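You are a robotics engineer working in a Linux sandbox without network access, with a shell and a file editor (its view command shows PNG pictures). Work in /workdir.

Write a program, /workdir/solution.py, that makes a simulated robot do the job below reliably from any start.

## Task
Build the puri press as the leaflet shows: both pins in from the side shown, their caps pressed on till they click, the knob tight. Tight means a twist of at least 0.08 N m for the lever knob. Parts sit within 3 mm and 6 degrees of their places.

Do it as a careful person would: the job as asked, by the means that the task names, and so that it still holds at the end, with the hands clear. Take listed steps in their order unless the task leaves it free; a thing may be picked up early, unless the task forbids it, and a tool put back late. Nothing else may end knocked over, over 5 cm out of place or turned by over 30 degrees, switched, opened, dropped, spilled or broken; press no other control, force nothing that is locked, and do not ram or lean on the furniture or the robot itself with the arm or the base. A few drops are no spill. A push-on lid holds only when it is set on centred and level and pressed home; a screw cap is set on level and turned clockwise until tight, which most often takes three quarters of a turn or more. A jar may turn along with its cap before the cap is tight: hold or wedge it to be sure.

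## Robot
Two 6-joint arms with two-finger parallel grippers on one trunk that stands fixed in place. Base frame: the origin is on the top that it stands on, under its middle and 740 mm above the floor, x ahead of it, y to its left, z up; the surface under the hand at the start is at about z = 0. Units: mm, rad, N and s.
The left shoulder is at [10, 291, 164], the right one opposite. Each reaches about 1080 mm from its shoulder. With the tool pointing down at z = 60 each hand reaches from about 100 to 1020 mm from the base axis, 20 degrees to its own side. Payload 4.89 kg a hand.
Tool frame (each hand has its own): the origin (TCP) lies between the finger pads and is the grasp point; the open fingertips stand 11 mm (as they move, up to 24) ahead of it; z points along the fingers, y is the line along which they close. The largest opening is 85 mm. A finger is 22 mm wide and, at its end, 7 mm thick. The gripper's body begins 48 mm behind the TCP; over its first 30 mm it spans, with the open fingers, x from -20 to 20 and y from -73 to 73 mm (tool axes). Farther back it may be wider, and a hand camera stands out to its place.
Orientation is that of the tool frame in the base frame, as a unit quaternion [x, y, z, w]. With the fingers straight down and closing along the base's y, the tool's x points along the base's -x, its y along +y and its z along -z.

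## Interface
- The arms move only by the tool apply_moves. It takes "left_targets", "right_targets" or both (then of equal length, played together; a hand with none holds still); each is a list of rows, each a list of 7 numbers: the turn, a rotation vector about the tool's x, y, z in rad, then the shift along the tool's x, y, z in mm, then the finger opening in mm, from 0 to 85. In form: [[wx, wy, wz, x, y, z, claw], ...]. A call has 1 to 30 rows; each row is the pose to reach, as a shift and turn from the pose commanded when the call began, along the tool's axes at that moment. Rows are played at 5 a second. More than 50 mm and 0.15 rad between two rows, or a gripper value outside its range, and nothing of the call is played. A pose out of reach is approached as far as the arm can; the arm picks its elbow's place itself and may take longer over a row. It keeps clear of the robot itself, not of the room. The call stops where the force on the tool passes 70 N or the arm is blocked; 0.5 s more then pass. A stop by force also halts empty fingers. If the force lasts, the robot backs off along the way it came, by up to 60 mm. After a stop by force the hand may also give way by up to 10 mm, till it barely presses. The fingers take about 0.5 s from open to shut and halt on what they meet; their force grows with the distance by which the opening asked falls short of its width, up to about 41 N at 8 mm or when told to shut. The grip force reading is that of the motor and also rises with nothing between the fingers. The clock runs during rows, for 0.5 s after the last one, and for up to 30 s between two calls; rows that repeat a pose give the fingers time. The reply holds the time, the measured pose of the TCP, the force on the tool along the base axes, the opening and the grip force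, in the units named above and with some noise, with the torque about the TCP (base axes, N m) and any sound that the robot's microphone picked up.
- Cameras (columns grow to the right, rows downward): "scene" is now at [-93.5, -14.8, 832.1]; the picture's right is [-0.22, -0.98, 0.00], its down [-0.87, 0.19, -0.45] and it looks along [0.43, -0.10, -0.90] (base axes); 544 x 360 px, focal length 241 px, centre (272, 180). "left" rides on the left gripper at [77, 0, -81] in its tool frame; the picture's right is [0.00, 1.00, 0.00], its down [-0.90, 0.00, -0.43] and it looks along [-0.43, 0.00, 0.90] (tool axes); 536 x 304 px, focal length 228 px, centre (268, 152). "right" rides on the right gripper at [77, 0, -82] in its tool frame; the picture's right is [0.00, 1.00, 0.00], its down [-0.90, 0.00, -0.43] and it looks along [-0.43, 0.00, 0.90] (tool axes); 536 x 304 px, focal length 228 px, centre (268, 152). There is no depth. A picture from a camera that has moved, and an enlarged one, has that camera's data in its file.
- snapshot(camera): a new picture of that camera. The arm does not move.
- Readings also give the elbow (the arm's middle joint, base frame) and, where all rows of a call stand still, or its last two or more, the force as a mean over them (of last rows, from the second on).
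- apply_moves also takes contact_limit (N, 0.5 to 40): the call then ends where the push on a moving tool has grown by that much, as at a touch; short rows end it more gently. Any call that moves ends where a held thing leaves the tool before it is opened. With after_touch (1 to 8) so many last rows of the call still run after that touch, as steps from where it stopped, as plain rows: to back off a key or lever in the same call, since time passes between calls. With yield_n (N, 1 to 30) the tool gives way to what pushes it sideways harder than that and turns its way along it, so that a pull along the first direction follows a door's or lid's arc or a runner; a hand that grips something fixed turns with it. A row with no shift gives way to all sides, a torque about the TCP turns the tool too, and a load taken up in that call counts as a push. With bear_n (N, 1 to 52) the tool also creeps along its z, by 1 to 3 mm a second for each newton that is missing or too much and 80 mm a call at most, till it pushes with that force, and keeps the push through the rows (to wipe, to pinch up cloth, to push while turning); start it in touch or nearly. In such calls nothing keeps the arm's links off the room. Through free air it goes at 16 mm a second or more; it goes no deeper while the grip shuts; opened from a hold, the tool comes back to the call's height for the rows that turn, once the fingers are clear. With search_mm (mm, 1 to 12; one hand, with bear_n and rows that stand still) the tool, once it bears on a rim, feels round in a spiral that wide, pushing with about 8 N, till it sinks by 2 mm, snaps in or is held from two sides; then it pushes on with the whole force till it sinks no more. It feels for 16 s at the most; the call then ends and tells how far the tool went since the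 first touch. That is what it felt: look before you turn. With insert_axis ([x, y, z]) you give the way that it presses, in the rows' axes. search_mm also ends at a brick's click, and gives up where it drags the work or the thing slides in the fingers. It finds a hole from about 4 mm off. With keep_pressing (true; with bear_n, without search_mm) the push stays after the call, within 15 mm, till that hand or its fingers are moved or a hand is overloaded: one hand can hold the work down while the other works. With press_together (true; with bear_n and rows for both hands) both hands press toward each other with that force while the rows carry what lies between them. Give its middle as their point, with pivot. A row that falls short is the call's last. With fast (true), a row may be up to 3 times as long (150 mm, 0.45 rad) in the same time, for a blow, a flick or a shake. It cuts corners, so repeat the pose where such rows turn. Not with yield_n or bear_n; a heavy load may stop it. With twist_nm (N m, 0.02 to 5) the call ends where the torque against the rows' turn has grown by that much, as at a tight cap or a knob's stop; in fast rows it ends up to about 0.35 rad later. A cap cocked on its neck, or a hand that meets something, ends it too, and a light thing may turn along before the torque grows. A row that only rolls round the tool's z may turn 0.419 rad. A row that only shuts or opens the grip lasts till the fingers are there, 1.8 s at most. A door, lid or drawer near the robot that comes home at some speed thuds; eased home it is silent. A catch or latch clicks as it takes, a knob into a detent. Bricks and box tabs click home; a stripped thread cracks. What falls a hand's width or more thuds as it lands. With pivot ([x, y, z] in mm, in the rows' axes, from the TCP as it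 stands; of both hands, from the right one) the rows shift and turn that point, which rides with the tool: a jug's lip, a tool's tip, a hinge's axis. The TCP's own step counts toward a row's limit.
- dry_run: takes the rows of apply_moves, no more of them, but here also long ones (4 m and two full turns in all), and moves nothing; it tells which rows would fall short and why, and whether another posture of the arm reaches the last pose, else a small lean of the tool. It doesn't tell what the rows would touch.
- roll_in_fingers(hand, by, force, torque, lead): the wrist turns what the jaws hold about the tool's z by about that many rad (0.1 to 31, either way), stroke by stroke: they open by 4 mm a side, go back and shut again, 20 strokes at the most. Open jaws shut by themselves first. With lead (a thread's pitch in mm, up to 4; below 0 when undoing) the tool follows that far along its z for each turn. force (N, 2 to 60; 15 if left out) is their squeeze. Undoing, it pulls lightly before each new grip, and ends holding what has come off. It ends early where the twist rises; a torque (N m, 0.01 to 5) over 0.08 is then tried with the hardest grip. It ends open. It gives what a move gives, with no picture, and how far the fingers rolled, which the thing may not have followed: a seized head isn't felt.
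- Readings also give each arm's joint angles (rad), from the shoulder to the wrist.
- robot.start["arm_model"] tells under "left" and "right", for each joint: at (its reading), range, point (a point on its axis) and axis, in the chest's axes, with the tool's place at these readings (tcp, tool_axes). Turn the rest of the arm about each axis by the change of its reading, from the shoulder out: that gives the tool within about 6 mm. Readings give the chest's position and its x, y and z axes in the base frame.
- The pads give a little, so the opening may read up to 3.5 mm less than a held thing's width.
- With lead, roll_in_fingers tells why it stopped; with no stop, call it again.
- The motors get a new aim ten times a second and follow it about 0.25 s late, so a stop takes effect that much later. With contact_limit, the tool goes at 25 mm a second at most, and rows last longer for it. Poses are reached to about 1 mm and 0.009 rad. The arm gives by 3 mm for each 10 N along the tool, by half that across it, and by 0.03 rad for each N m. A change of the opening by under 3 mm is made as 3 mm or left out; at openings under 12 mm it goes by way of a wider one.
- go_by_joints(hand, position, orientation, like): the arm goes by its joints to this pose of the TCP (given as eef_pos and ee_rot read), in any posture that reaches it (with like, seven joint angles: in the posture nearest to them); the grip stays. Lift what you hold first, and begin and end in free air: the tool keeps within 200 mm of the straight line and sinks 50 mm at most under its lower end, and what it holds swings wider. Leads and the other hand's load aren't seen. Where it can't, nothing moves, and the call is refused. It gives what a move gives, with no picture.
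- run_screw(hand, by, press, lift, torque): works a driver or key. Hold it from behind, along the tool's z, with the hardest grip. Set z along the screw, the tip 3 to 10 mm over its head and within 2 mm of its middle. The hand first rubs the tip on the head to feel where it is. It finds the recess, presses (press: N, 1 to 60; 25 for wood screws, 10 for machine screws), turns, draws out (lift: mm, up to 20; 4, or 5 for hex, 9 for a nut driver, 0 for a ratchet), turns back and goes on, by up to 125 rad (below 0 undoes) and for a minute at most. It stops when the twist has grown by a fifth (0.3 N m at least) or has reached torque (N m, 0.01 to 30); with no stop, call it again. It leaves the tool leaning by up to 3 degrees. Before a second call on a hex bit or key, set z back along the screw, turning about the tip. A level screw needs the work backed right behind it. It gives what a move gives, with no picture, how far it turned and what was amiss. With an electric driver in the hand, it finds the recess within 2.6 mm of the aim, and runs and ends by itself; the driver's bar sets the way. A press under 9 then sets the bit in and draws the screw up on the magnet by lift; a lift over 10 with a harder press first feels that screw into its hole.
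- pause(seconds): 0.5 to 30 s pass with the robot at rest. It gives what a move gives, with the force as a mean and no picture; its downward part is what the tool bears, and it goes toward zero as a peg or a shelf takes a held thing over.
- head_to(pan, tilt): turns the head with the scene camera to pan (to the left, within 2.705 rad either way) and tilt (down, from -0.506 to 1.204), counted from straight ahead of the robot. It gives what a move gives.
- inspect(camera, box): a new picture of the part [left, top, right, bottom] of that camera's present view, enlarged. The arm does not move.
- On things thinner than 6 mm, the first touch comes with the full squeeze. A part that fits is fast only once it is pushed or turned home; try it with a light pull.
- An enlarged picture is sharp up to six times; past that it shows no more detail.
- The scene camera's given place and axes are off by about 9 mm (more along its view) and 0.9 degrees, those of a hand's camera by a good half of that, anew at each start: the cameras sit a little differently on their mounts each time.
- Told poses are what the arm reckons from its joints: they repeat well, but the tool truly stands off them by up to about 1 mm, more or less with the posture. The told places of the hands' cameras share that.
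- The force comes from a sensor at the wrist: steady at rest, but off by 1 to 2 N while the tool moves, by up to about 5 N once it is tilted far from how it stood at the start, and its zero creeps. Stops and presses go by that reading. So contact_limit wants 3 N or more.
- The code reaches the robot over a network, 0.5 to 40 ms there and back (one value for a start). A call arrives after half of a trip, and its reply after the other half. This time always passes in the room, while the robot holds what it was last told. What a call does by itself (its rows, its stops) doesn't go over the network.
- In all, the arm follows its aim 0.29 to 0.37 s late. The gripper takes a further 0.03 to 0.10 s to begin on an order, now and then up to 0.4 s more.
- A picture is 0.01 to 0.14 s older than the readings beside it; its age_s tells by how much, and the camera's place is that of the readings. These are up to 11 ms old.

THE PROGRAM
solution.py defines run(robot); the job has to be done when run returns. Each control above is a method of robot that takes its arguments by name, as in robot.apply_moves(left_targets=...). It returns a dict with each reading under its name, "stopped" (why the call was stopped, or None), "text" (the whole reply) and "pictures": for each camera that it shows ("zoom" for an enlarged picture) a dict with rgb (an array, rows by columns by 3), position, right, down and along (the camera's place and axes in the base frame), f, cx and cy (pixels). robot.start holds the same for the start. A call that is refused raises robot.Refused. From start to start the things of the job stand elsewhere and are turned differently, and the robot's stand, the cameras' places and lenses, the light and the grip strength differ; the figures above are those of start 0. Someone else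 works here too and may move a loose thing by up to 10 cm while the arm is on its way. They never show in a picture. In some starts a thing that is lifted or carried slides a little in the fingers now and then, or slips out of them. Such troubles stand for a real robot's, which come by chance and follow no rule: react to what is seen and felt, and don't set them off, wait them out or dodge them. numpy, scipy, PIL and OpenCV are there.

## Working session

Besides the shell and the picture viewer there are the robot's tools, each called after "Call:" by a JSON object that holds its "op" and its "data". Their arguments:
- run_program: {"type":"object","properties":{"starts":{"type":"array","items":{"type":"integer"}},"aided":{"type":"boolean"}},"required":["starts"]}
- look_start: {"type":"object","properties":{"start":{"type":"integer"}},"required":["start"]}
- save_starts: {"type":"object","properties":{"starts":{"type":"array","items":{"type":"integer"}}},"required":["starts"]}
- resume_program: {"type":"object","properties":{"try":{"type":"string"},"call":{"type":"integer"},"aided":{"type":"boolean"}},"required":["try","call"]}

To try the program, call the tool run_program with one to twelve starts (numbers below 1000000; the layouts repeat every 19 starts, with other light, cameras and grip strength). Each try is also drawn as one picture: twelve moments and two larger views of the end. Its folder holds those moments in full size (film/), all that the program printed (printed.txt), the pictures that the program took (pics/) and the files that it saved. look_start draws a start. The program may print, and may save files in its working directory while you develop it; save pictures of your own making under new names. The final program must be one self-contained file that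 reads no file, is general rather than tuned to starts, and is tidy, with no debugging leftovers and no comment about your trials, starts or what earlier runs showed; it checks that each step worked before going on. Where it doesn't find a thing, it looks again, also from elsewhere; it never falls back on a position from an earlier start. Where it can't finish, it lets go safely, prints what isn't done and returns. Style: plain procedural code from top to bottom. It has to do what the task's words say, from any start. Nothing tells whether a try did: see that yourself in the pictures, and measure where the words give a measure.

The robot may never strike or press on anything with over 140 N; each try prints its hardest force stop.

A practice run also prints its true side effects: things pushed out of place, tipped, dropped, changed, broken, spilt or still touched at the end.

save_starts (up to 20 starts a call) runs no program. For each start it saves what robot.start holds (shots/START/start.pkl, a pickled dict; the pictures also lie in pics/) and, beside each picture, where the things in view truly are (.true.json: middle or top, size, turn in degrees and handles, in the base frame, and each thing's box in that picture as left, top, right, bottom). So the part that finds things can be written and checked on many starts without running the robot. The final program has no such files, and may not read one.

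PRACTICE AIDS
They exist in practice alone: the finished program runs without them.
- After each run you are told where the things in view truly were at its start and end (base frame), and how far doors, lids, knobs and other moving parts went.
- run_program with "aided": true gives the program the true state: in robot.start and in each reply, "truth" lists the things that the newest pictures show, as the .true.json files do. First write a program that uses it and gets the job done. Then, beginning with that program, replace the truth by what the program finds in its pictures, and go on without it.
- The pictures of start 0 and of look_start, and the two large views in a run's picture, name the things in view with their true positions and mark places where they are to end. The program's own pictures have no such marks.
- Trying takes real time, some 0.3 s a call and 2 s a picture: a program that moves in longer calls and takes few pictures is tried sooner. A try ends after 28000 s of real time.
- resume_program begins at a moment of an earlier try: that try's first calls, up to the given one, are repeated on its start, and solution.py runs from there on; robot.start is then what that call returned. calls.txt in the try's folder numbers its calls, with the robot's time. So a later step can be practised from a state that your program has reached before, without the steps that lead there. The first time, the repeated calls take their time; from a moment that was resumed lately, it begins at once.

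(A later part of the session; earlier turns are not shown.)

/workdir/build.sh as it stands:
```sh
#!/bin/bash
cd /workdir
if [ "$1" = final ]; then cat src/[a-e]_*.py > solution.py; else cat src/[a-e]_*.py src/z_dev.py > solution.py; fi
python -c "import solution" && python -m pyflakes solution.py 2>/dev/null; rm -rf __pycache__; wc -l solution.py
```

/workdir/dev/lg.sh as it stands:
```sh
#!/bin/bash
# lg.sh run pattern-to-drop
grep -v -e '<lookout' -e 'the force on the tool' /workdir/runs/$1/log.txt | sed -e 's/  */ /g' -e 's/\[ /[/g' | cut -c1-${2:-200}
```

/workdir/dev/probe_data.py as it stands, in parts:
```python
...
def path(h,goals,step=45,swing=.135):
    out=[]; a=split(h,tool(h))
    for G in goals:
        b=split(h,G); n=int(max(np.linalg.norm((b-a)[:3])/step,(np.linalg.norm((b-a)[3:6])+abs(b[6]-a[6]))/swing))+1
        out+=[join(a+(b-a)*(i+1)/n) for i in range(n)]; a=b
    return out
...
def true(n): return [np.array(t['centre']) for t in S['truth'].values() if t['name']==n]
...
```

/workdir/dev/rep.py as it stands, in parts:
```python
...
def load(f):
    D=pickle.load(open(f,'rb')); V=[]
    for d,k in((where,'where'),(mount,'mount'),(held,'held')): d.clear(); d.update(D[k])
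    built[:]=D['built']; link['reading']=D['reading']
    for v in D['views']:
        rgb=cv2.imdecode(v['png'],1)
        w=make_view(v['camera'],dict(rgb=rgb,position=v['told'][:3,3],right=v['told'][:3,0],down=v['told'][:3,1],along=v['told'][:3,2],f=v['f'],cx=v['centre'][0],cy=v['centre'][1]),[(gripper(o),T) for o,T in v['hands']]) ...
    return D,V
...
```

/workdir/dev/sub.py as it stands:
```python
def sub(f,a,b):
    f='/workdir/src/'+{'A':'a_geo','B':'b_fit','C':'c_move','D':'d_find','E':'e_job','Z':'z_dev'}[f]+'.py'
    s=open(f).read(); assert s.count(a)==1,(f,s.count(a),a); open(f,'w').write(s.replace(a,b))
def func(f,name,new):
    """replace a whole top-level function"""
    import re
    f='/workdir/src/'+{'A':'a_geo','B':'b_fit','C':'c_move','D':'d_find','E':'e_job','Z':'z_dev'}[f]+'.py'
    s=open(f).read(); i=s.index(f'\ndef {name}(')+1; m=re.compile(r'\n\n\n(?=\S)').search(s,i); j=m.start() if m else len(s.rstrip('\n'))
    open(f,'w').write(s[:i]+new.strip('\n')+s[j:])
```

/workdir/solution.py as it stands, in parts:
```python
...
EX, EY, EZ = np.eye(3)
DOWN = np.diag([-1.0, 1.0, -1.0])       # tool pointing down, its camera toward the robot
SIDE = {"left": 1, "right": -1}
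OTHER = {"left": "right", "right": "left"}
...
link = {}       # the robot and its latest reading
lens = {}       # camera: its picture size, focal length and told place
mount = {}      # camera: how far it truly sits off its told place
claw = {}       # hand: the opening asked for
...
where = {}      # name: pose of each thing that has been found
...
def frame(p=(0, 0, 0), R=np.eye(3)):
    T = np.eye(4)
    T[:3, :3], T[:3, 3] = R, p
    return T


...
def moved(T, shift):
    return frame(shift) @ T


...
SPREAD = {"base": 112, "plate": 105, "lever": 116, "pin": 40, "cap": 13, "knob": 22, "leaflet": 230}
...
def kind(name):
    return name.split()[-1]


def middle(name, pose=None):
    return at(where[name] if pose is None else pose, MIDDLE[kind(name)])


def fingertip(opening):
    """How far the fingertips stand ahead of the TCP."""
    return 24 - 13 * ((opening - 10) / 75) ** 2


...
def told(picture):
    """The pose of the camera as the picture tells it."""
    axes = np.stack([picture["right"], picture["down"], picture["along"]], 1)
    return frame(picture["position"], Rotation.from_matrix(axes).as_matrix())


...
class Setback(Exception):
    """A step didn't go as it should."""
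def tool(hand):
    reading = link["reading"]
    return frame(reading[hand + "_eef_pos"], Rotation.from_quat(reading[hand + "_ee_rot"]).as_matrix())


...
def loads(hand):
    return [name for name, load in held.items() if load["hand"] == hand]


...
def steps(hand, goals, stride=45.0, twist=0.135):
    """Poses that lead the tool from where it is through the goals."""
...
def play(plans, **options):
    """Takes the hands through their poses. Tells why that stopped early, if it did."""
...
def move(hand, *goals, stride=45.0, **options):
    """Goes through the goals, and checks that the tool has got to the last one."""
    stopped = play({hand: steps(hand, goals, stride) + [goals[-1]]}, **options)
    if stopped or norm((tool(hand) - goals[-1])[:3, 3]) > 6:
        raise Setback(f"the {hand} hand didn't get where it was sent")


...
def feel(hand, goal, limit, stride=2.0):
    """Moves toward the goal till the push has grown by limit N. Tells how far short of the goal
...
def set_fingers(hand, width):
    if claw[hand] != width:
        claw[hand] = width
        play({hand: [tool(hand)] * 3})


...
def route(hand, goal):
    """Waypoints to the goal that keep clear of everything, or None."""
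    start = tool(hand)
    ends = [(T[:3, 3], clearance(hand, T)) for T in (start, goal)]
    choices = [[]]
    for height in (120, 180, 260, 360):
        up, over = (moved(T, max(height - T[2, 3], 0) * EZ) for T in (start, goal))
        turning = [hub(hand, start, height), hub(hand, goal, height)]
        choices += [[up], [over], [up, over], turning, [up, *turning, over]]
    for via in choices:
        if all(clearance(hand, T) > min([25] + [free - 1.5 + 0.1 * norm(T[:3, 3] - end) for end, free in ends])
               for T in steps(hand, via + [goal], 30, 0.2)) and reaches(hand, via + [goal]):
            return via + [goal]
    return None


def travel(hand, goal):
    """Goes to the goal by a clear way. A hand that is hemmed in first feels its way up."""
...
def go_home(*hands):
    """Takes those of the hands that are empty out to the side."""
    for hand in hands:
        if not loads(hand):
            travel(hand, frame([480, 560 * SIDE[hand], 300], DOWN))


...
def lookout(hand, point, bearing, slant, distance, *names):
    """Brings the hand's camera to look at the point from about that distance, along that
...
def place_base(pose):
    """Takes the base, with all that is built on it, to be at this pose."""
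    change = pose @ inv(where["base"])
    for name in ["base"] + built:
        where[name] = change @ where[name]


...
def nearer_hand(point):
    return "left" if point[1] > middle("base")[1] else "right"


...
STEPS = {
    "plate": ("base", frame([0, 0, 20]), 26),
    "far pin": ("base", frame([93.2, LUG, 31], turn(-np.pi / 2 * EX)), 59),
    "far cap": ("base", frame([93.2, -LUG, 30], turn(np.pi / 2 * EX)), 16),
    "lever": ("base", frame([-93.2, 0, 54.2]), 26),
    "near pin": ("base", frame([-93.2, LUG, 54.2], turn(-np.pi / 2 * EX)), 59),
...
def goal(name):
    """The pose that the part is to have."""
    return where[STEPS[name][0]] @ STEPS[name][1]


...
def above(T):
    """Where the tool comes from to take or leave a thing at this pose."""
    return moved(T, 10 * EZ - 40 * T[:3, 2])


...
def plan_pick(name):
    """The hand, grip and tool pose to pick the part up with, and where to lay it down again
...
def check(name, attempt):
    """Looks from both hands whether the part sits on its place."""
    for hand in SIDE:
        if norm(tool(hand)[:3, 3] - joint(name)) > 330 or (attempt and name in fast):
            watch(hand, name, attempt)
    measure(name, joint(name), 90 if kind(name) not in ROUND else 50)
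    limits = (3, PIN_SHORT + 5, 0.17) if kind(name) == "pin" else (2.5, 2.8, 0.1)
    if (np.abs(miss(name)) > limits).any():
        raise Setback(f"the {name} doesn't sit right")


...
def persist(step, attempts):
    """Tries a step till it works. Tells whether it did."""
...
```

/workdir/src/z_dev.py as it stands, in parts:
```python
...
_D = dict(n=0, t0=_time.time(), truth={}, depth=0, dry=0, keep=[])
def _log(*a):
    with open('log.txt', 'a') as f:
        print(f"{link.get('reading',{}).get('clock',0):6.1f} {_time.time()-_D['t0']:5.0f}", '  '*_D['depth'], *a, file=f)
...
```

View /workdir/pics/m.png

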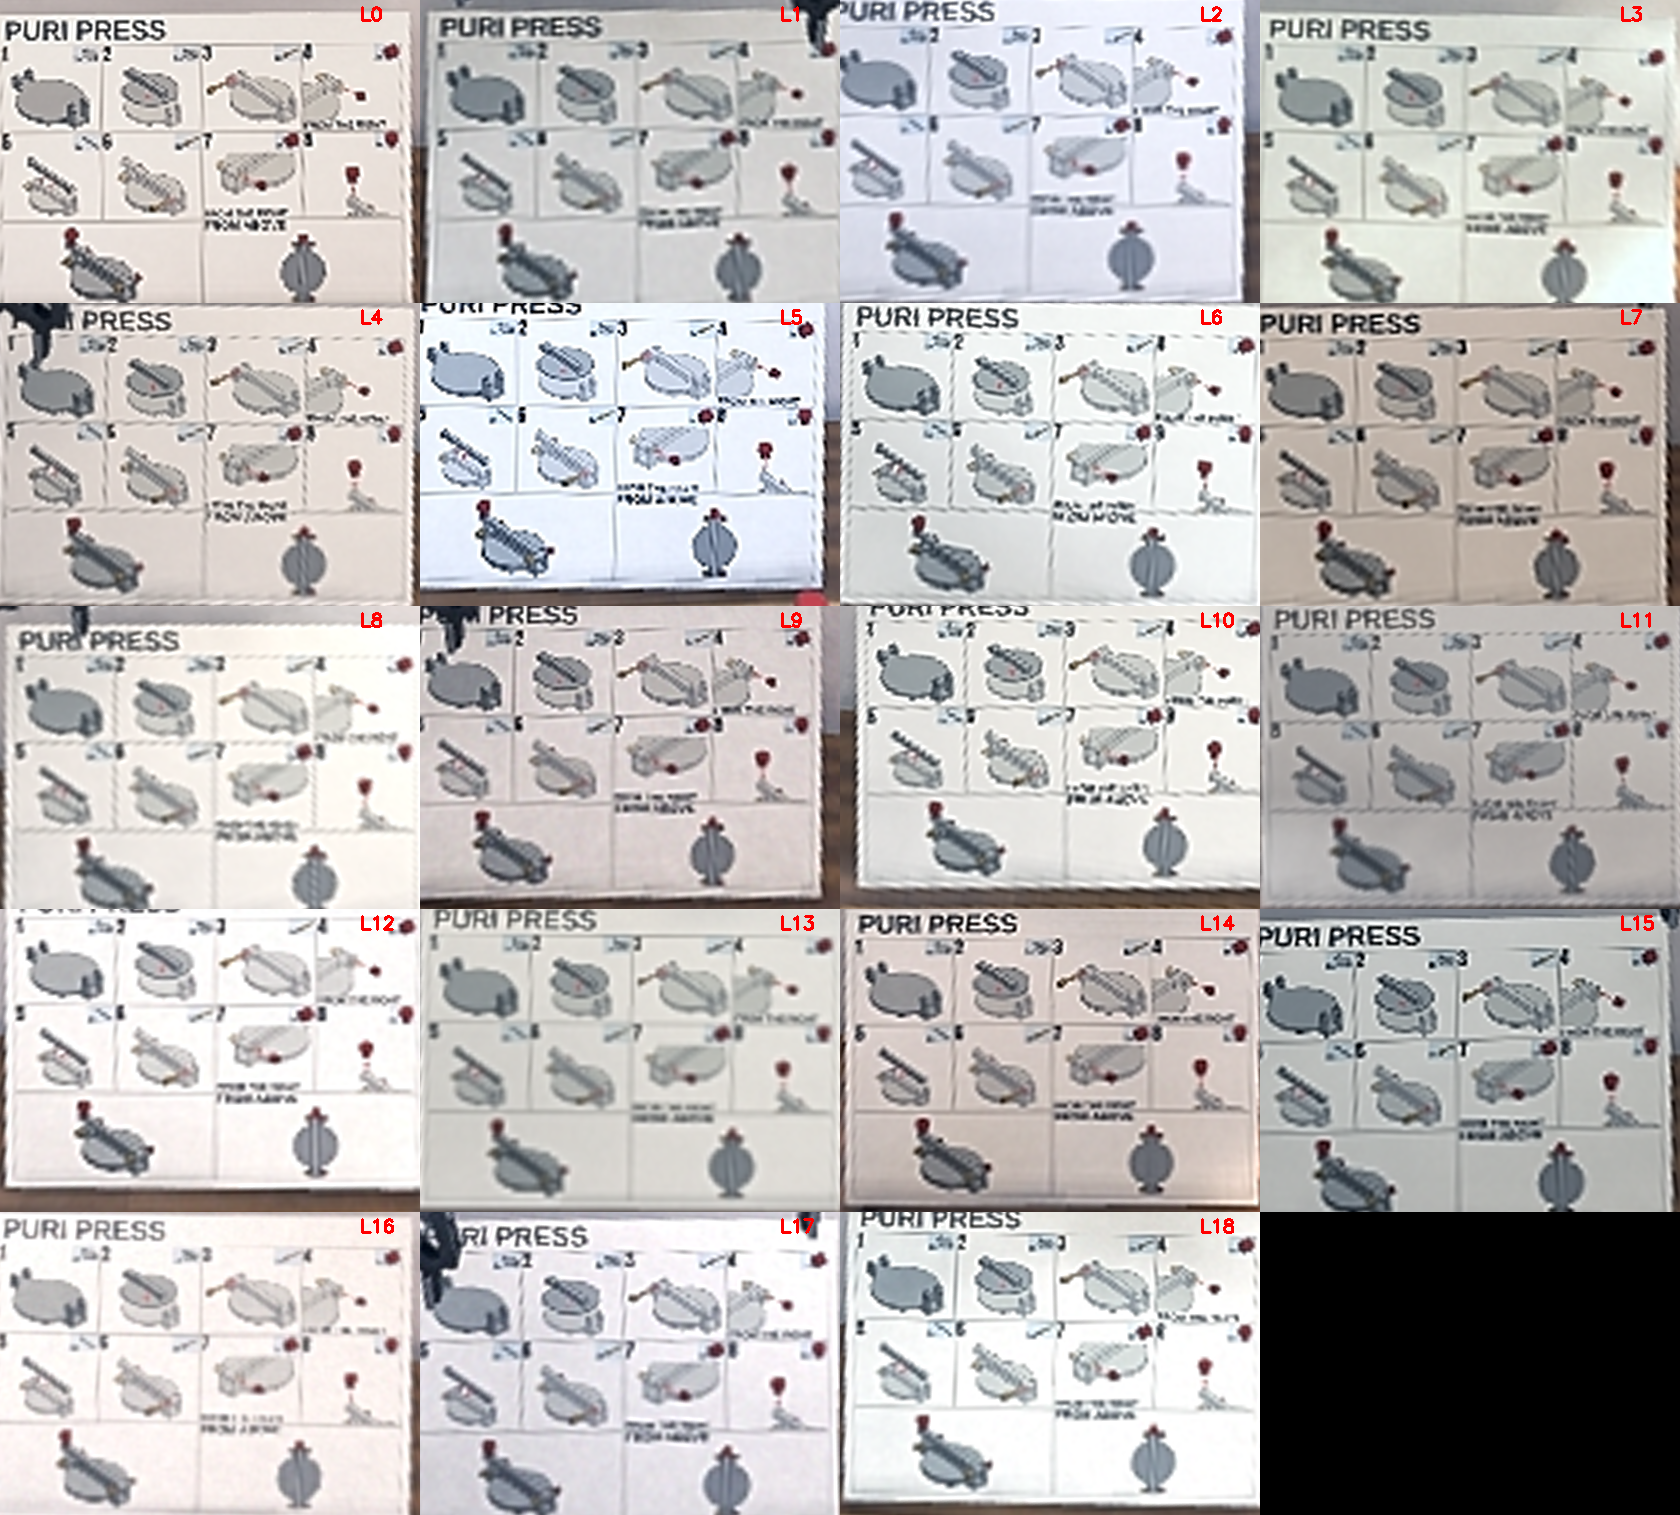

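```bash
cd /workdir && python - <<'E'
import json,glob,pickle
for L in range(19):
    S={}
    for j in glob.glob(f'shots/{L}/**/*.true.json',recursive=True):
        D=json.load(open(j)); D=D if isinstance(D,list) else D.get('things',D)
        for t in D:
            S.setdefault(t['name'],t)
    def f(n): 
        t=S.get(n); 
        return '-' if not t else f"{[round(v) for v in t.get('middle',t.get('top'))]} {t.get('turn',t.get('turned',''))}"
    if L==0: print(S['press base'])
    st=pickle.load(open(f'shots/{L}/start.pkl','rb'))
    print(L,'base',f('press base'),'plate',f('press plate'),'lever',f('press lever'),'knob',f('lever knob'),'leaf',f('puri press leaflet'),'L',[round(v) for v in st['left_eef_pos']],'R',[round(v) for v in st['right_eef_pos']])
E
```

```text
{'name': 'press base', 'centre': [332.0, -50.0, 45.0], 'size': [150.0, 208.0, 65.0], 'yaw': -90.0, 'tilt': 0, 'foot_top_z': [12.0, 77.0], 'box': [238, 149, 277, 201]}Traceback (most recent call last):
  File "<stdin>", line 13, in <module>
  File "<stdin>", line 10, in f
TypeError: 'NoneType' object is not iterable
```

```bash
cd /workdir && python - <<'E'
import json,glob,pickle
for L in range(19):
    S={}
    for j in glob.glob(f'shots/{L}/**/*.true.json',recursive=True):
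        D=json.load(open(j)); D=D if isinstance(D,list) else D.get('things',D)
        for t in D:
            S.setdefault(t['name'],t)
    def f(n): 
        t=S.get(n); 
        return '-' if not t else f"{[round(v) for v in t['centre']]} {t['yaw']:.0f}/{t['tilt']}"
    st=pickle.load(open(f'shots/{L}/start.pkl','rb'))
    print(L,'B',f('press base'),'P',f('press plate'),'Lv',f('press lever'),'K',f('lever knob'),'leaf',f('puri press leaflet'),'L',[round(v) for v in st['left_eef_pos']],'R',[round(v) for v in st['right_eef_pos']])
E
```

```text
0 B [332, -50, 45] -90/0 P [375, 150, 25] 82/0 Lv [343, -205, 33] -90/0 K [361, -325, 28] 124/0 leaf [599, -74, 133] -90/0 L [555, 83, 356] R [549, -367, 365]
1 B [282, 0, 45] -90/0 P [319, 195, 25] -90/0 Lv [293, -155, 33] -90/0 K [409, -251, 28] 141/0 leaf [558, -2, 133] -89/0 L [559, 246, 304] R [519, -214, 297]
2 B - P [269, 245, 25] -90/0 Lv [200, -143, 25] -87/0 K [347, -211, 28] -108/0 leaf [510, 134, 133] -90/0 L [484, 368, 268] R [531, -179, 341]
3 B - P [369, 95, 25] -90/0 Lv [292, -384, 25] -86/0 K [327, -220, 28] 169/0 leaf [603, -168, 133] -87/0 L [638, 154, 273] R [613, -402, 364]
4 B [282, 0, 45] -90/0 P [330, 231, 25] 16/0 Lv [293, -155, 33] -90/0 K [386, -202, 28] 78/0 leaf [557, -13, 133] -87/0 L [507, 239, 325] R [540, -153, 270]
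5 B [332, -50, 45] -90/0 P [365, 180, 25] 75/0 Lv [300, -193, 32] 103/3 K [450, -224, 28] -61/0 leaf [600, -44, 133] -93/0 L [546, 127, 336] R [552, -323, 286]
6 B [232, -50, 45] -90/0 P [250, 145, 25] -8/0 Lv [243, -205, 33] -90/0 K [262, -330, 28] 12/0 leaf [513, -59, 133] -90/0 L [553, 96, 280] R [509, -438, 298]
7 B [282, 0, 45] -90/0 P [319, 195, 25] -90/0 Lv [280, -149, 33] -89/0 K [303, -277, 28] 57/0 leaf [557, -46, 133] -90/0 L [535, 170, 266] R [614, -320, 290]
8 B [332, 0, 45] -90/0 P [374, 200, 25] 17/0 Lv [362, -161, 33] -105/0 K [537, -268, 16] 108/180 leaf [608, -5, 133] -91/0 L [550, 259, 276] R [601, -298, 349]
9 B - P [319, 195, 25] -90/0 Lv [293, -155, 33] -90/0 K [305, -221, 28] 56/0 leaf [546, 29, 133] -88/0 L [613, 226, 341] R [613, -207, 321]
10 B [232, 0, 45] -90/0 P [269, 195, 25] -90/0 Lv [243, -155, 33] -90/0 K [308, -266, 28] 91/0 leaf [496, 44, 133] -90/0 L [533, 176, 308] R [501, -253, 311]
11 B [232, 50, 45] -90/0 P [269, 245, 25] -90/0 Lv [243, -105, 33] -90/0 K [329, -161, 28] -16/0 leaf [493, 119, 133] -91/0 L [432, 357, 322] R [544, -136, 282]
12 B [332, 50, 45] -90/0 P [369, 245, 25] -90/0 Lv [343, -105, 33] -90/0 K [407, -232, 28] 98/0 leaf [606, 90, 133] -91/0 L [669, 358, 266] R [540, -152, 330]
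13 B [232, 50, 45] -90/0 P [269, 245, 25] -90/0 Lv [243, -105, 33] -90/0 K [374, -237, 28] -3/0 leaf [519, -7, 133] -89/0 L [462, 318, 282] R [545, -132, 260]
14 B [332, 50, 45] -90/0 P [377, 269, 25] -84/0 Lv [343, -105, 33] -90/0 K [354, -226, 28] 143/0 leaf [590, 101, 133] -89/0 L [485, 282, 352] R [539, -157, 320]
15 B [232, 0, 45] -90/0 P [269, 195, 25] -90/0 Lv [195, -150, 33] 112/3 K [356, -245, 28] 7/0 leaf [515, -28, 133] -90/0 L [505, 245, 267] R [542, -274, 308]
16 B [332, -50, 45] -90/0 P [369, 145, 25] -90/0 Lv [313, -197, 34] 89/1 K [467, -314, 28] 162/0 leaf [599, -16, 133] -89/0 L [537, 161, 303] R [581, -314, 312]
17 B - P [369, 195, 25] -90/0 Lv [343, -155, 33] -90/0 K [341, -275, 28] -95/0 leaf [610, -2, 133] -92/0 L [625, 308, 350] R [531, -300, 352]
18 B [282, 0, 45] -90/0 P [319, 195, 25] -90/0 Lv [293, -155, 33] -90/0 K [288, -288, 28] 146/0 leaf [554, 42, 133] -86/0 L [614, 274, 277] R [484, -284, 287]
```

```bash
cd /workdir && cat > dev/b2.py <<'E'

def run(robot):
    global persist, move, travel, set_fingers, go_home, feel
    link.update(robot=robot, reading=robot.start, heard="")
    for camera, picture in robot.start["pictures"].items():
        place = inv(tool(camera)) @ told(picture) if camera in SIDE else told(picture)
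        lens[camera] = dict(place=place, f=picture["f"], centre=np.array([picture["cx"], picture["cy"]]))
        mount[camera] = np.zeros(6)
    claw.update(left=85, right=85)
    for hand, side in SIDE.items():
        high = frame([*tool(hand)[:2, 3], max(tool(hand)[2, 3], 370)], tool(hand)[:3, :3])
        play({hand: steps(hand, [high, frame([480, 560 * side, 370], DOWN)])})
    persist(prepare, 4)
    b = middle('base')[:2]
    key = tuple(np.rint((b - [32, 0]) / 50).astype(int))
    by = {(4, -1): (0, -50), (4, 1): (0, 50), (6, 1): (25, 50), (4, 0): (-35, 0), (6, -2): (25, -25)}[key]
    persist(partial(build, 'plate'), 9)
    go_home(*SIDE)
    h = 'right' if b[1] < 20 else 'left'
    T = where['base'] @ frame([-93.2, 0, 50 + fingertip(43)], DOWN)
    set_fingers(h, 65); travel(h, moved(T, 60 * EZ)); feel(h, T, 6, 4); set_fingers(h, 0)
    move(h, moved(tool(h), [*by, 0]), stride=4); set_fingers(h, 65); move(h, moved(tool(h), 60 * EZ)); go_home(h)
    place_base(moved(where['base'], [*by, 0]))
    link['free spot'] = link['free spot'] + [by[0] * 0.5, by[1], 0]
    done = all(persist(partial(build, name), 9) for name in list(STEPS)[1:]) and persist(true_up, 4)
    persist(clear_hands, 3)
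    print('done', done, built)
E
cat src/[a-e]_*.py src/z_dev.py dev/b2.py > solution.py; python -c "import solution"; for s in 2020 2044 2045 2043 2055; do echo $s $((s%19)); done
```

```text
2020 6
2044 11
2045 12
2043 10
2055 3
```

Call:
{"op": "run_program", "data": {"starts": [2020,2044,2045,2043,2055], "aided": true}}

```text
start 2020: the program ran to its end; ended at 836 s after 547 calls; force stops 0; side effects: none; picture: runs/036_start2020/film.png
truly, at the start (base frame, mm): press plate middle [250.0, 145.0, 25.0], turned -8.0 degrees; press lever middle [243.0, -205.0, 33.0], turned -90.0 degrees; hinge pin middle [137.0, 193.0, 26.0], turned -85.0 degrees; hinge pin middle [137.0, 89.0, 26.0], turned -85.0 degrees; lever knob middle [262.0, -330.0, 28.0], turned 12.0 degrees; puri press leaflet middle [513.0, -59.0, 133.0], turned -90.0 degrees
truly, at the end (base frame, mm): press plate middle [245.0, -94.0, 45.0], turned -89.0 degrees; press lever middle [243.0, -95.0, 71.0], turned -88.0 degrees; hinge pin middle [324.0, -91.0, 42.0], turned -178.0 degrees; hinge pin middle [139.0, -94.0, 66.0], turned -172.0 degrees; lever knob middle [344.0, -92.0, 90.0], turned 124.0 degrees; pin cap middle [140.0, -127.0, 66.0], turned -3.0 degrees; pin cap middle [325.0, -124.0, 42.0], turned 1.0 degrees; green chutney pot middle [428.0, 499.0, 26.0], turned -90.0 degrees; red chutney pot middle [428.0, 421.0, 26.0], turned -90.0 degrees; platter middle [350.0, 460.0, 6.0], turned -90.0 degrees; egg pakoda middle [344.0, 421.0, 25.0], turned -60.0 degrees
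done True ['plate', 'far pin', 'far cap', 'lever', 'near pin', 'near cap', 'knob']

start 2044: the program ran to its end; ended at 912 s after 669 calls; force stops 0; side effects: none; picture: runs/036_start2044/film.png
truly, at the start (base frame, mm): press plate middle [269.0, 245.0, 25.0], turned -90.0 degrees; press lever middle [243.0, -105.0, 33.0], turned -90.0 degrees; hinge pin middle [137.0, 189.0, 26.0], turned -85.0 degrees; lever knob middle [329.0, -161.0, 28.0], turned -16.0 degrees; pin cap middle [149.0, -183.0, 28.0], turned 0.0 degrees; pin cap middle [209.0, -183.0, 28.0], turned 0.0 degrees; puri press leaflet middle [493.0, 119.0, 133.0], turned -91.0 degrees; red chutney pot middle [428.0, 521.0, 26.0], turned -90.0 degrees; egg pakoda middle [344.0, 521.0, 25.0], turned -60.0 degrees; green chutney pot middle [428.0, 599.0, 26.0], turned -90.0 degrees; egg pakoda middle [268.0, 521.0, 25.0], turned 160.0 degrees; platter middle [350.0, 560.0, 6.0], turned -90.0 degrees; egg pakoda middle [344.0, 599.0, 25.0], turned -130.0 degrees; press base middle [232.0, 50.0, 45.0], turned -90.0 degrees
truly, at the end (base frame, mm): press plate middle [246.0, 92.0, 45.0], turned -92.0 degrees; press lever middle [242.0, 92.0, 71.0], turned -92.0 degrees; hinge pin middle [325.0, 93.0, 42.0], turned -2.0 degrees; hinge pin middle [139.0, 99.0, 66.0], turned -9.0 degrees; lever knob middle [343.0, 88.0, 90.0], turned 16.0 degrees; pin cap middle [138.0, 66.0, 66.0], turned -5.0 degrees; pin cap middle [324.0, 59.0, 42.0], turned -2.0 degrees; red chutney pot middle [428.0, 521.0, 26.0], turned -90.0 degrees; green chutney pot middle [428.0, 599.0, 26.0], turned -90.0 degrees; egg pakoda middle [344.0, 599.0, 25.0], turned -130.0 degrees; egg pakoda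 middle [344.0, 521.0, 25.0], turned -60.0 degrees; platter middle [350.0, 560.0, 6.0], turned -90.0 degrees
done True ['plate', 'far pin', 'far cap', 'lever', 'near pin', 'near cap', 'knob']

start 2045: the program ran to its end; ended at 854 s after 495 calls; force stops 0; side effects: none; picture: runs/036_start2045/film.png
truly, at the start (base frame, mm): press plate middle [369.0, 245.0, 25.0], turned -90.0 degrees; press lever middle [343.0, -105.0, 33.0], turned -90.0 degrees; hinge pin middle [237.0, 293.0, 26.0], turned -85.0 degrees; hinge pin middle [237.0, 189.0, 26.0], turned -85.0 degrees; lever knob middle [407.0, -232.0, 28.0], turned 98.0 degrees; puri press leaflet middle [606.0, 90.0, 133.0], turned -91.0 degrees; red chutney pot middle [528.0, 521.0, 26.0], turned -90.0 degrees; egg pakoda middle [444.0, 521.0, 25.0], turned -60.0 degrees; green chutney pot middle [528.0, 599.0, 26.0], turned -90.0 degrees; platter middle [450.0, 560.0, 6.0], turned -90.0 degrees; press base middle [332.0, 50.0, 45.0], turned -90.0 degrees; egg pakoda middle [368.0, 521.0, 25.0], turned 160.0 degrees; small bamboo board middle [340.0, 50.0, 13.0], turned -90.0 degrees
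truly, at the end (base frame, mm): press plate middle [369.0, 94.0, 45.0], turned -92.0 degrees; press lever middle [364.0, 94.0, 71.0], turned -93.0 degrees; hinge pin middle [262.0, 103.0, 66.0], turned -3.0 degrees; hinge pin middle [448.0, 94.0, 42.0], turned 178.0 degrees; lever knob middle [466.0, 90.0, 90.0], turned 129.0 degrees; pin cap middle [260.0, 70.0, 66.0], turned -3.0 degrees; pin cap middle [447.0, 61.0, 42.0], turned -2.0 degrees; red chutney pot middle [528.0, 521.0, 26.0], turned -90.0 degrees; green chutney pot middle [528.0, 599.0, 26.0], turned -90.0 degrees; egg pakoda middle [444.0, 521.0, 25.0], turned -60.0 degrees; platter middle [450.0, 560.0, 6.0], turned -90.0 degrees; egg pakoda middle [368.0, 521.0, 25.0], turned 160.0 degrees
Setback: the plate isn't where it was.
Setback: the knob doesn't sit right.
done True ['plate', 'far pin', 'far cap', 'lever', 'near pin', 'near cap', 'knob']

start 2043: the program crashed; ended at 156 s after 92 calls; force stops 0; side effects: none; picture: runs/036_start2043/film.png
truly, at the start (base frame, mm): press plate middle [269.0, 195.0, 25.0], turned -90.0 degrees; press lever middle [243.0, -155.0, 33.0], turned -90.0 degrees; hinge pin middle [137.0, 243.0, 26.0], turned -85.0 degrees; hinge pin middle [137.0, 139.0, 26.0], turned -85.0 degrees; lever knob middle [308.0, -266.0, 28.0], turned 91.0 degrees; puri press leaflet middle [496.0, 44.0, 133.0], turned -90.0 degrees; red chutney pot middle [428.0, 471.0, 26.0], turned -90.0 degrees
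truly, at the end (base frame, mm): press plate middle [246.0, 0.0, 45.0], turned -90.0 degrees; press lever middle [243.0, -155.0, 33.0], turned -90.0 degrees; hinge pin middle [137.0, 243.0, 26.0], turned -71.0 degrees; hinge pin middle [137.0, 139.0, 26.0], turned -71.0 degrees; lever knob middle [308.0, -266.0, 28.0], turned 91.0 degrees; pin cap middle [149.0, -233.0, 28.0], turned 0.0 degrees; pin cap middle [209.0, -233.0, 28.0], turned 0.0 degrees; puri press leaflet middle [496.0, 44.0, 133.0], turned -90.0 degrees; press base middle [232.0, 0.0, 45.0], turned -90.0 degrees; small bamboo board middle [240.0, 0.0, 13.0], turned -90.0 degrees
Traceback (most recent call last):
  File "solution.py", line 1646, in run
    go_home(*SIDE)
    ~~~~~~~^^^^^^^
  File "solution.py", line 797, in go_home
    travel(hand, frame([480, 560 * SIDE[hand], 300], DOWN))
    ~~~~~~^^^^^^^^^^^^^^^^^^^^^^^^^^^^^^^^^^^^^^^^^^^^^^^^^
  File "solution.py", line 790, in travel
    raise Setback(f"the {hand} hand has no clear way")
<run_path>.Setback: the left hand has no clear way

start 2055: the program ran to its end; ended at 794 s after 454 calls; force stops 0; side effects: none; picture: runs/036_start2055/film.png
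truly, at the start (base frame, mm): press plate middle [369.0, 95.0, 25.0], turned -90.0 degrees; press lever middle [292.0, -384.0, 25.0], turned -86.0 degrees; hinge pin middle [237.0, 143.0, 26.0], turned -85.0 degrees; hinge pin middle [237.0, 39.0, 26.0], turned -85.0 degrees; lever knob middle [327.0, -220.0, 28.0], turned 169.0 degrees; puri press leaflet middle [603.0, -168.0, 133.0], turned -87.0 degrees; red chutney pot middle [528.0, 371.0, 26.0], turned -90.0 degrees; press base middle [332.0, -100.0, 45.0], turned -90.0 degrees; egg pakoda middle [444.0, 371.0, 25.0], turned -60.0 degrees; small bamboo board middle [340.0, -100.0, 13.0], turned -90.0 degrees; egg pakoda middle [368.0, 371.0, 25.0], turned 160.0 degrees; platter middle [450.0, 410.0, 6.0], turned -90.0 degrees; green chutney pot middle [528.0, 449.0, 26.0], turned -90.0 degrees
truly, at the end (base frame, mm): press plate middle [369.0, -121.0, 45.0], turned -90.0 degrees; press lever middle [365.0, -123.0, 71.0], turned -90.0 degrees; hinge pin middle [262.0, -119.0, 66.0], turned -1.0 degrees; hinge pin middle [448.0, -119.0, 42.0], turned -1.0 degrees; lever knob middle [466.0, -123.0, 90.0], turned 145.0 degrees; pin cap middle [262.0, -152.0, 66.0], turned -1.0 degrees; pin cap middle [449.0, -152.0, 42.0], turned 0.0 degrees; green chutney pot middle [528.0, 449.0, 26.0], turned -90.0 degrees; egg pakoda middle [444.0, 449.0, 25.0], turned -130.0 degrees; egg pakoda middle [368.0, 449.0, 25.0], turned 90.0 degrees; platter middle [450.0, 410.0, 6.0], turned -90.0 degrees; red chutney pot middle [528.0, 371.0, 26.0], turned -90.0 degrees; egg pakoda middle [444.0, 371.0, 25.0], turned -60.0 degrees; egg pakoda middle [368.0, 371.0, 25.0], turned 160.0 degrees
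Setback: the left hand can't get behind the hinge.
done True ['plate', 'far pin', 'far cap', 'lever', 'near pin', 'near cap', 'knob']
```

```bash
cd /workdir && ./build.sh; cut -c1-220 runs/036_start2043/log.txt | grep -v '^   *[a-z]* [a-z\[]' | tail -32; tail -12 runs/036_start2043/calls.txt | cut -c1-250; echo; dev/lg.sh 036_start2045 250 | grep -v '^ [a-z]' | awk '/build KNOB 0/,0'; echo;  dev/lg.sh 036_start2055 250 | grep -v '^ [a-z]' | awk '/build FAR CAP 0/,/build LEVER 0/'
```

```text
1628 solution.py
  26.3    40    <lookout left [238.  -3. 144.] z[ 0.  0. -1.] x[-0.01 -1.   -0.  ] dry 8
  34.0    50    <lookout right [237.  -4. 173.] z[-0.04 -0.   -1.  ] x[-1.   -0.    0.04] dry 11
  38.3    56    <lookout right [238. -66. 140.] z[ 0.    0.44 -0.9 ] x[-0.   -0.9  -0.44] dry 13
  45.4    67    <lookout right [240.  -6. 144.] z[-0. -0. -1.] x[ 0.01  1.   -0.  ] dry 15
  49.1    89  <calibrate [232.2  -0.9  31.6] z[-0. -0.  1.] yaw-0.0 L[ 3.23  5.53  4.27  0.06 -0.23  0.36] R[-2.09  0.36 -8.4  -0.05 -0.3  -0.15] sh [0.8  0.74 0.73 0.71 0.68 0.68 0.66]
  49.1    89  overview (0.0,)
  60.6   100    <lookout left [245. 172. 334.] z[-0.24  0.   -0.97] x[-0.97  0.    0.24] dry 18
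  67.0   109    <lookout right [ 246. -170.  332.] z[-0.24  0.   -0.97] x[-0.97 -0.01  0.24] dry 21
  70.2   245  <take_stock d000
  70.2   245  build PLATE 0
 103.7   277    <lookout left [245. 150. 176.] z[ 0.06  0.2  -0.98] x[-0.26 -0.94 -0.21] dry 24
 108.6   284    <lookout left [225. 229. 176.] z[ 0.14 -0.15 -0.98] x[-0.68  0.7  -0.2 ] dry 26
 108.6   286    <identify plate True [255.3 193.9  18.8] z[-0. -0.  1.] yaw-0.0 sh [0.75 0.69] d001
 108.6   287    <plan_pick left [270. 194.  44.] z[ 0.  0. -1.] x[ 1. -0.  0.] rest None dry 28
 116.1   296    <identify plate True [255.2 193.9  19.2] z[0. 0. 1.] yaw-0.0 sh [0.72 0.71 0.67] d002
 121.1   302    <feel left short 0.0 F[0.1 0.4 0.8]
 121.1   302    <settle left [ 0.27 -0.1   0.23] 0.009
 124.5   309    <pick_up opening 18.0 grip 44.6
 124.5   309    line_up plate
 131.7   323      <lookout right [ 364. -105.  199.] z[-0.16  0.45 -0.88] x[ 0.3  -0.82 -0.48] dry 33
 131.7   326      <measure plate rel [ 0.94 -1.18 50.49] rot [-0.    0.    0.01] base [231.94  -0.74  11.58] -0.08 sh [0.63 0.7  0.67 0.75] off 0.32 mid -1.2 inhand [-0.8   1.02 -0.18] -0.000 d003
 134.3   333      <measure plate rel [-0.12 -0.2  25.78] rot [ 0.  0. -0.] base [232.05  -1.01  11.81] -0.12 sh [0.48 0.67 0.79 0.74] off 0.21 mid -0.2 inhand [-0.66  1.36 -0.04] -0.002 d004
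 134.3   333      <settle left [-0.07 -0.21 -0.25] 0.002
 140.1   343    <take_note stopped in row 20 (left hand): the force on the tool changed by as much as was asked; the commanded pose now l [] FL[ 0.7 -0.1 -2.6] FR[-1.   0.   0.8]
 140.1   343    <feel left short 2.8 F[ 0.7 -0.1 -2.6]
 140.1   343    <lower left height -0.2 F[ 0.7 -0.1 -2.6]
 146.8   352    <lookout right [384. -13. 226.] z[-0.2   0.04 -0.98] x[ 0.96 -0.16 -0.21] dry 35
 146.8   352    check plate
 146.8   355      <measure plate rel [ 0.11 -0.36  0.24] rot [0. 0. 0.] base [232.08  -0.9   11.45] -0.08 sh [0.69 0.69 0.78 0.76] off 0.18 mid -0.4 d005
 150.9   360  <feel left short 0.0 F[0.5 1.  0.2]
 153.7   363  <feel left short 0.0 F[ 0.6 -0.4  0.7]
 156.4   367  <feel left short 0.0 F[0.5 0.  0.2]
81 134.4 s inspect
82 140.1 s apply_moves
83 141.6 s apply_moves
84 143.2 s apply_moves
85 143.4 s dry_run
86 143.6 s dry_run
87 146.8 s apply_moves
88 146.9 s inspect
89 146.9 s inspect
90 150.9 s apply_moves
91 153.7 s apply_moves
92 156.4 s apply_moves

 570.1 1037 build KNOB 0
 587.8 1055 <identify knob True [407.4 -231.9 29.8] z[-0.01 0. 1. ] yaw-18.7 sh [0.8 0.76] d039
 587.8 1056 <plan_pick right [407. -232. 46.] z[0.01 -0. -1. ] x[-1. -0.09 -0.01] rest None dry 148
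 592.6 1062 <identify knob True [407.4 -231.8 29.9] z[-0.01 -0. 1. ] yaw-18.7 sh [0.82 0.78 0.9 ] d040
 597.4 1065 <feel right short 0.0 F[0.2 -0.5 0.4]
 597.4 1065 <settle right [0.1 0.15 0.2 ] 0.004
 600.8 1071 <pick_up opening 31.5 grip 30.6
 600.8 1071 line_up knob
 608.5 1085 <measure knob rel [-0.87 -1. 52.75] rot [-0.01 -0.01 1. ] base [355.67 94.91 12.31] -2.56 sh [0.67 0.77 0.82 0.78] off 0.50 inhand [-0.06 0.41 -0.43] -0.002 d041
 611.6 1089 <measure knob rel [-0.27 -0.03 16.86] rot [0.01 -0. 1. ] base [355.67 94.91 12.31] -2.56 sh [0.8 0.75 0.77 0.75] off 0.28 inhand [-0.32 0.17 0.04] 0.001 d042
 611.6 1089 <settle right [-0.05 -0.12 -0.14] 0.010
 614.4 1094 <feel right short 7.8 F[0.3 -0.2 0.8]
 614.4 1094 <lower right height 7.8 F[0.3 -0.2 0.8]
 618.1 1099 <settle right [-0.02 0.15 -0.5 ] 0.005
 793.1 1324 <take_note the twist at the wrist rose to the torque asked for [] FL[-1.4 0.2 -1.7] FR[-0.1 -0.3 -0.1]
 794.9 1326 check knob
 794.9 1328 <measure knob rel [0.77 2.17 -0.16] rot [-0.05 -0.1 0.99] base [355.67 94.91 12.31] -2.56 sh [0.81 0.5 0.76 0.86] off 0.24 d043
 794.9 1328 !! check the knob doesn't sit right
 794.9 1328 !! build the knob doesn't sit right
 794.9 1328 build KNOB 1
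 794.9 1328 overview (0.5,)
 818.0 1355 <take_stock d044
 818.0 1355 check knob
 826.5 1368 <measure knob rel [-0.16 -0.03 0.37] rot [0.01 -0.01 1. ] base [355.67 94.91 12.31] -2.56 sh [0.8 0.84 0.86 0.91] off 0.23 d045
 826.5 1368 true_up 0
 843.2 1392 <measure plate rel [-0.44 -1.18 -0.38] rot [0. 0.01 0.01] base [355.46 96.01 11.87] -2.87 sh [0.63 0.71 0.77 0.71] off 0.41 mid -1.2 d046
 843.2 1396 <measure lever rel [-1.42 -0.96 -0.24] rot [0.01 0. -0. ] base [355.31 96.01 11.95] -2.83 sh [0.64 0.7 0.74 0.79] off 0.31 mid -1.1 d047

 230.1 502 build FAR CAP 0
 248.4 523 <identify far cap True [308.6 -331.8 28.2] z[0. -1. -0.] yaw69.4 sh [0.67 0.68] d013
 248.4 524 <plan_pick right [309. -337. 46.] z[-0. 0. -1.] x[0. -1. -0.] rest None dry 56
 253.6 530 <identify far cap True [308.6 -331.9 28.2] z[0.01 -1. -0.01] yaw86.4 sh [0.63 0.72 0.78] d014
 258.6 534 <feel right short 0.0 F[-0.4 0.2 -0.2]
 258.6 534 <settle right [-0.06 -0.17 -0.43] 0.009
 262.0 540 <pick_up opening 17.8 grip 26.7
 262.0 540 line_up far cap
 270.6 557 <measure far cap rel [-0.03 51.41 0.97] rot [-0.01 -0.04 1. ] base [355.29 -119.59 12.82] 0.28 sh [0.56 0.63 0.65 0.68] off 0.28 inhand [0.02 0.49 -1.03] -0.032 d015
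 275.8 566 <measure far cap rel [0.02 0.51 16.19] rot [0. 0. 1.] base [355.32 -119.96 12.93] 0.39 sh [0.59 0.57 0.62 0.64] off 0.20 inhand [0.42 0.46 -1.19] -0.031 d016
 279.3 571 <settle right [0.03 -0.14 -0.45] 0.004
 281.2 574 !! brace the left hand can't get behind the hinge
 281.2 574 !! build the left hand can't get behind the hinge
 281.2 574 build FAR CAP 1
 281.2 574 overview (0.5,)
 295.0 601 <take_stock d017
 295.0 602 line_up far cap
 301.4 615 <measure far cap rel [-0.02 49.74 -0.24] rot [0. 0.02 1. ] base [355.32 -119.83 12.6 ] 0.29 sh [0.51 0.61 0.6 0.69] off 0.25 inhand [0.19 0.38 -0.57] -0.002 d018
 306.8 625 <measure far cap rel [-0.15 0.03 16.07] rot [0. 0.01 1. ] base [355.35 -119.91 12.97] 0.35 sh [0.55 0.6 0.62 0.68] off 0.41 inhand [0.18 0.75 -0.65] -0.000 d019
 306.8 625 <settle right [-0.11 0.06 0.13] 0.012
 315.9 641 <feel left short 6.7 F[-1.2 0.8 0.4]
 315.9 641 <brace left [449. -61. 56.] z[0. -0.53 -0.85] x[-0.01 0.85 -0.53] dry 73
 319.7 648 <feel right short 1.4 F[-0.6 -1.8 -0.3]
 325.1 662 <take_note None ['heard: snap'] FL[-2.5 17.6 1.4] FR[-0.8 -18. 2. ]
 326.1 665 <squeeze True FL[-2. 12. 0.4] FR[-0.5 -11.1 1. ]
 341.6 687 check far cap
 348.2 696 <measure far cap rel [0.02 0.61 1.04] rot [0.01 -0.06 1. ] base [355.07 -120.22 12.71] -0.24 sh [0.64 0.55 0.78 0.72] off 0.71 d020
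 348.2 696 build LEVER 0
```

View /workdir/runs/036_start2043/film.png

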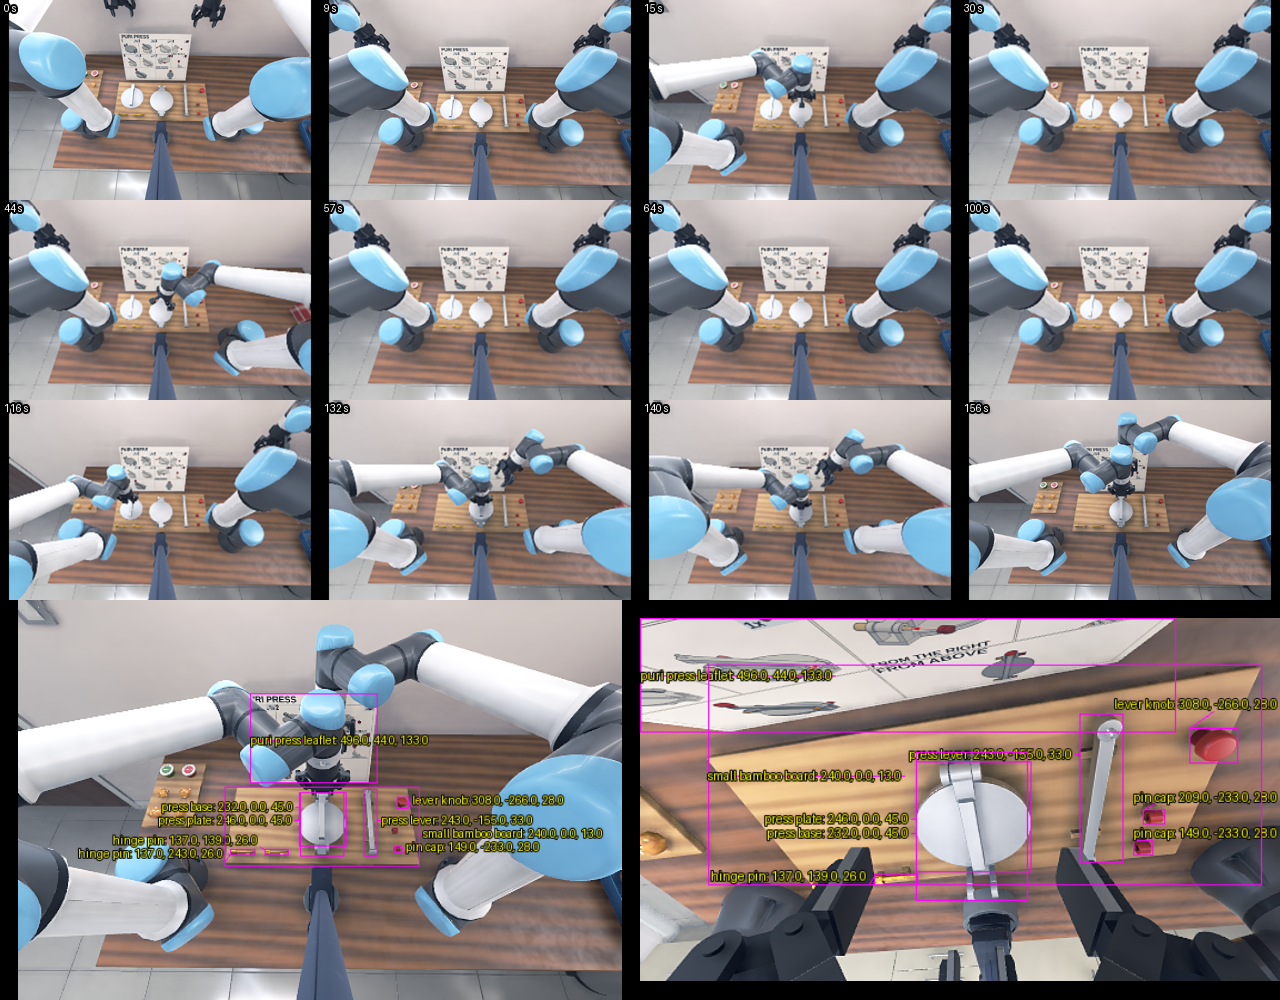

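```bash
cd /workdir && python - <<'E'
import sys; sys.path.insert(0,'dev')
from sub import *
sub('C','''        choices += [[up], [over], [up, over], turning, [up, *turning, over]]
''','''        out = moved(up, 150 * SIDE[hand] * EY)
        choices += [[up], [over], [up, over], turning, [up, *turning, over], [out, *turning, over]]
''')
func('C','travel','''
def home(hand):
    return frame([480, 560 * SIDE[hand], 300], DOWN)


def travel(hand, goal):
    """Goes to the goal by a clear way. If there is none, the other hand makes room, or else this
    one feels its way up."""
    other = OTHER[hand]
    for _ in range(4):
        if norm(tool(hand) - goal) < 3:
            return
        way = route(hand, goal)
        if way:
            return move(hand, *way)
        way = not loads(other) and norm(tool(other) - home(other)) > 3 and route(other, home(other))
        if way:
            move(other, *way)
        else:
            feel(hand, moved(tool(hand), 35 * EZ), 6, 5)
    raise Setback(f"the {hand} hand has no clear way")
''')
sub('C','''            travel(hand, frame([480, 560 * SIDE[hand], 300], DOWN))''','''            travel(hand, home(hand))''')
sub('E','''    for hand, side in SIDE.items():
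        high = frame([*tool(hand)[:2, 3], max(tool(hand)[2, 3], 370)], tool(hand)[:3, :3])
        play({hand: steps(hand, [high, frame([480, 560 * side, 370], DOWN)])})
''','''    for hand in SIDE:
        high = frame([*tool(hand)[:2, 3], max(tool(hand)[2, 3], 370)], tool(hand)[:3, :3])
        play({hand: steps(hand, [high, moved(home(hand), 70 * EZ)])})
''')
E
cat > dev/b3.py <<'E'

def run(robot):
    global move, look
    link.update(robot=robot, reading=robot.start, heard="")
    for camera, picture in robot.start["pictures"].items():
        place = inv(tool(camera)) @ told(picture) if camera in SIDE else told(picture)
        lens[camera] = dict(place=place, f=picture["f"], centre=np.array([picture["cx"], picture["cy"]]))
        mount[camera] = np.zeros(6)
    claw.update(left=85, right=85)
    for hand, side in SIDE.items():
        high = frame([*tool(hand)[:2, 3], max(tool(hand)[2, 3], 370)], tool(hand)[:3, :3])
        play({hand: steps(hand, [high, frame([480, 560 * side, 370], DOWN)])})
    persist(prepare, 4)
    go_home(*SIDE)
    move = lambda *a, **k: None
    W = dict(where); b = middle('base')[:2]; F = link['free spot']
    key = tuple(np.rint((b - [32, 0]) / 50).astype(int))
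    spots = {(4, 0): [(232, -100), (232, 100), (182, 0), (182, -100), (182, 50), (232, -150)], (6, 0): [(332, 100), (282, 100), (382, 0), (382, 100), (382, -100), (282, -100), (332, -150)]}[key]
    for s in spots:
        by = np.r_[np.array(s) - b, 0]
        where.update({n: moved(T, by) for n, T in W.items()}); link['free spot'] = F + by
        _log('STAND', s); out = []
        for hand, side in SIDE.items():
            for bearing, slant, distance, radius in ((0, 0.3, 250, 130), (-1.57, 0.8, 230, 100), (1.57, 0.35, 220, 100)):
                try: lookout(hand, middle('base'), side * bearing, slant, distance)
                except Setback as e: out.append(f'calib {e}')
            try: lookout(hand, middle('base') + 170 * side * EY, 0, 0.1, 400)
            except Setback as e: out.append(f'overview {e}')
        for name in STEPS:
            try:
                point = middle(name); hand, radius = nearer_hand(point), SPREAD[kind(name)] + 20
                for bearing in (SIDE[hand] * 1.3, -SIDE[hand] * 0.8):
                    lookout(hand, point, bearing, 0.55, 200 + radius / 2, name)
                r = plan_pick(name)
                out.append(f"{name}:{r[0][0]}{'' if r[3] is None else ' RELAY'}{'' if route(r[0], above(r[2])) else ' NOROUTE'}")
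            except Setback as e: out.append(f'{name}: !! {e}')
            where[name] = goal(name)
        print(s, out, _D['dry'])
E
cat src/[a-e]_*.py src/z_dev.py dev/b3.py > solution.py; python -c "import solution"; for s in 2043 2050; do echo $s $((s%19)); done
```

```text
2043 10
2050 17
```

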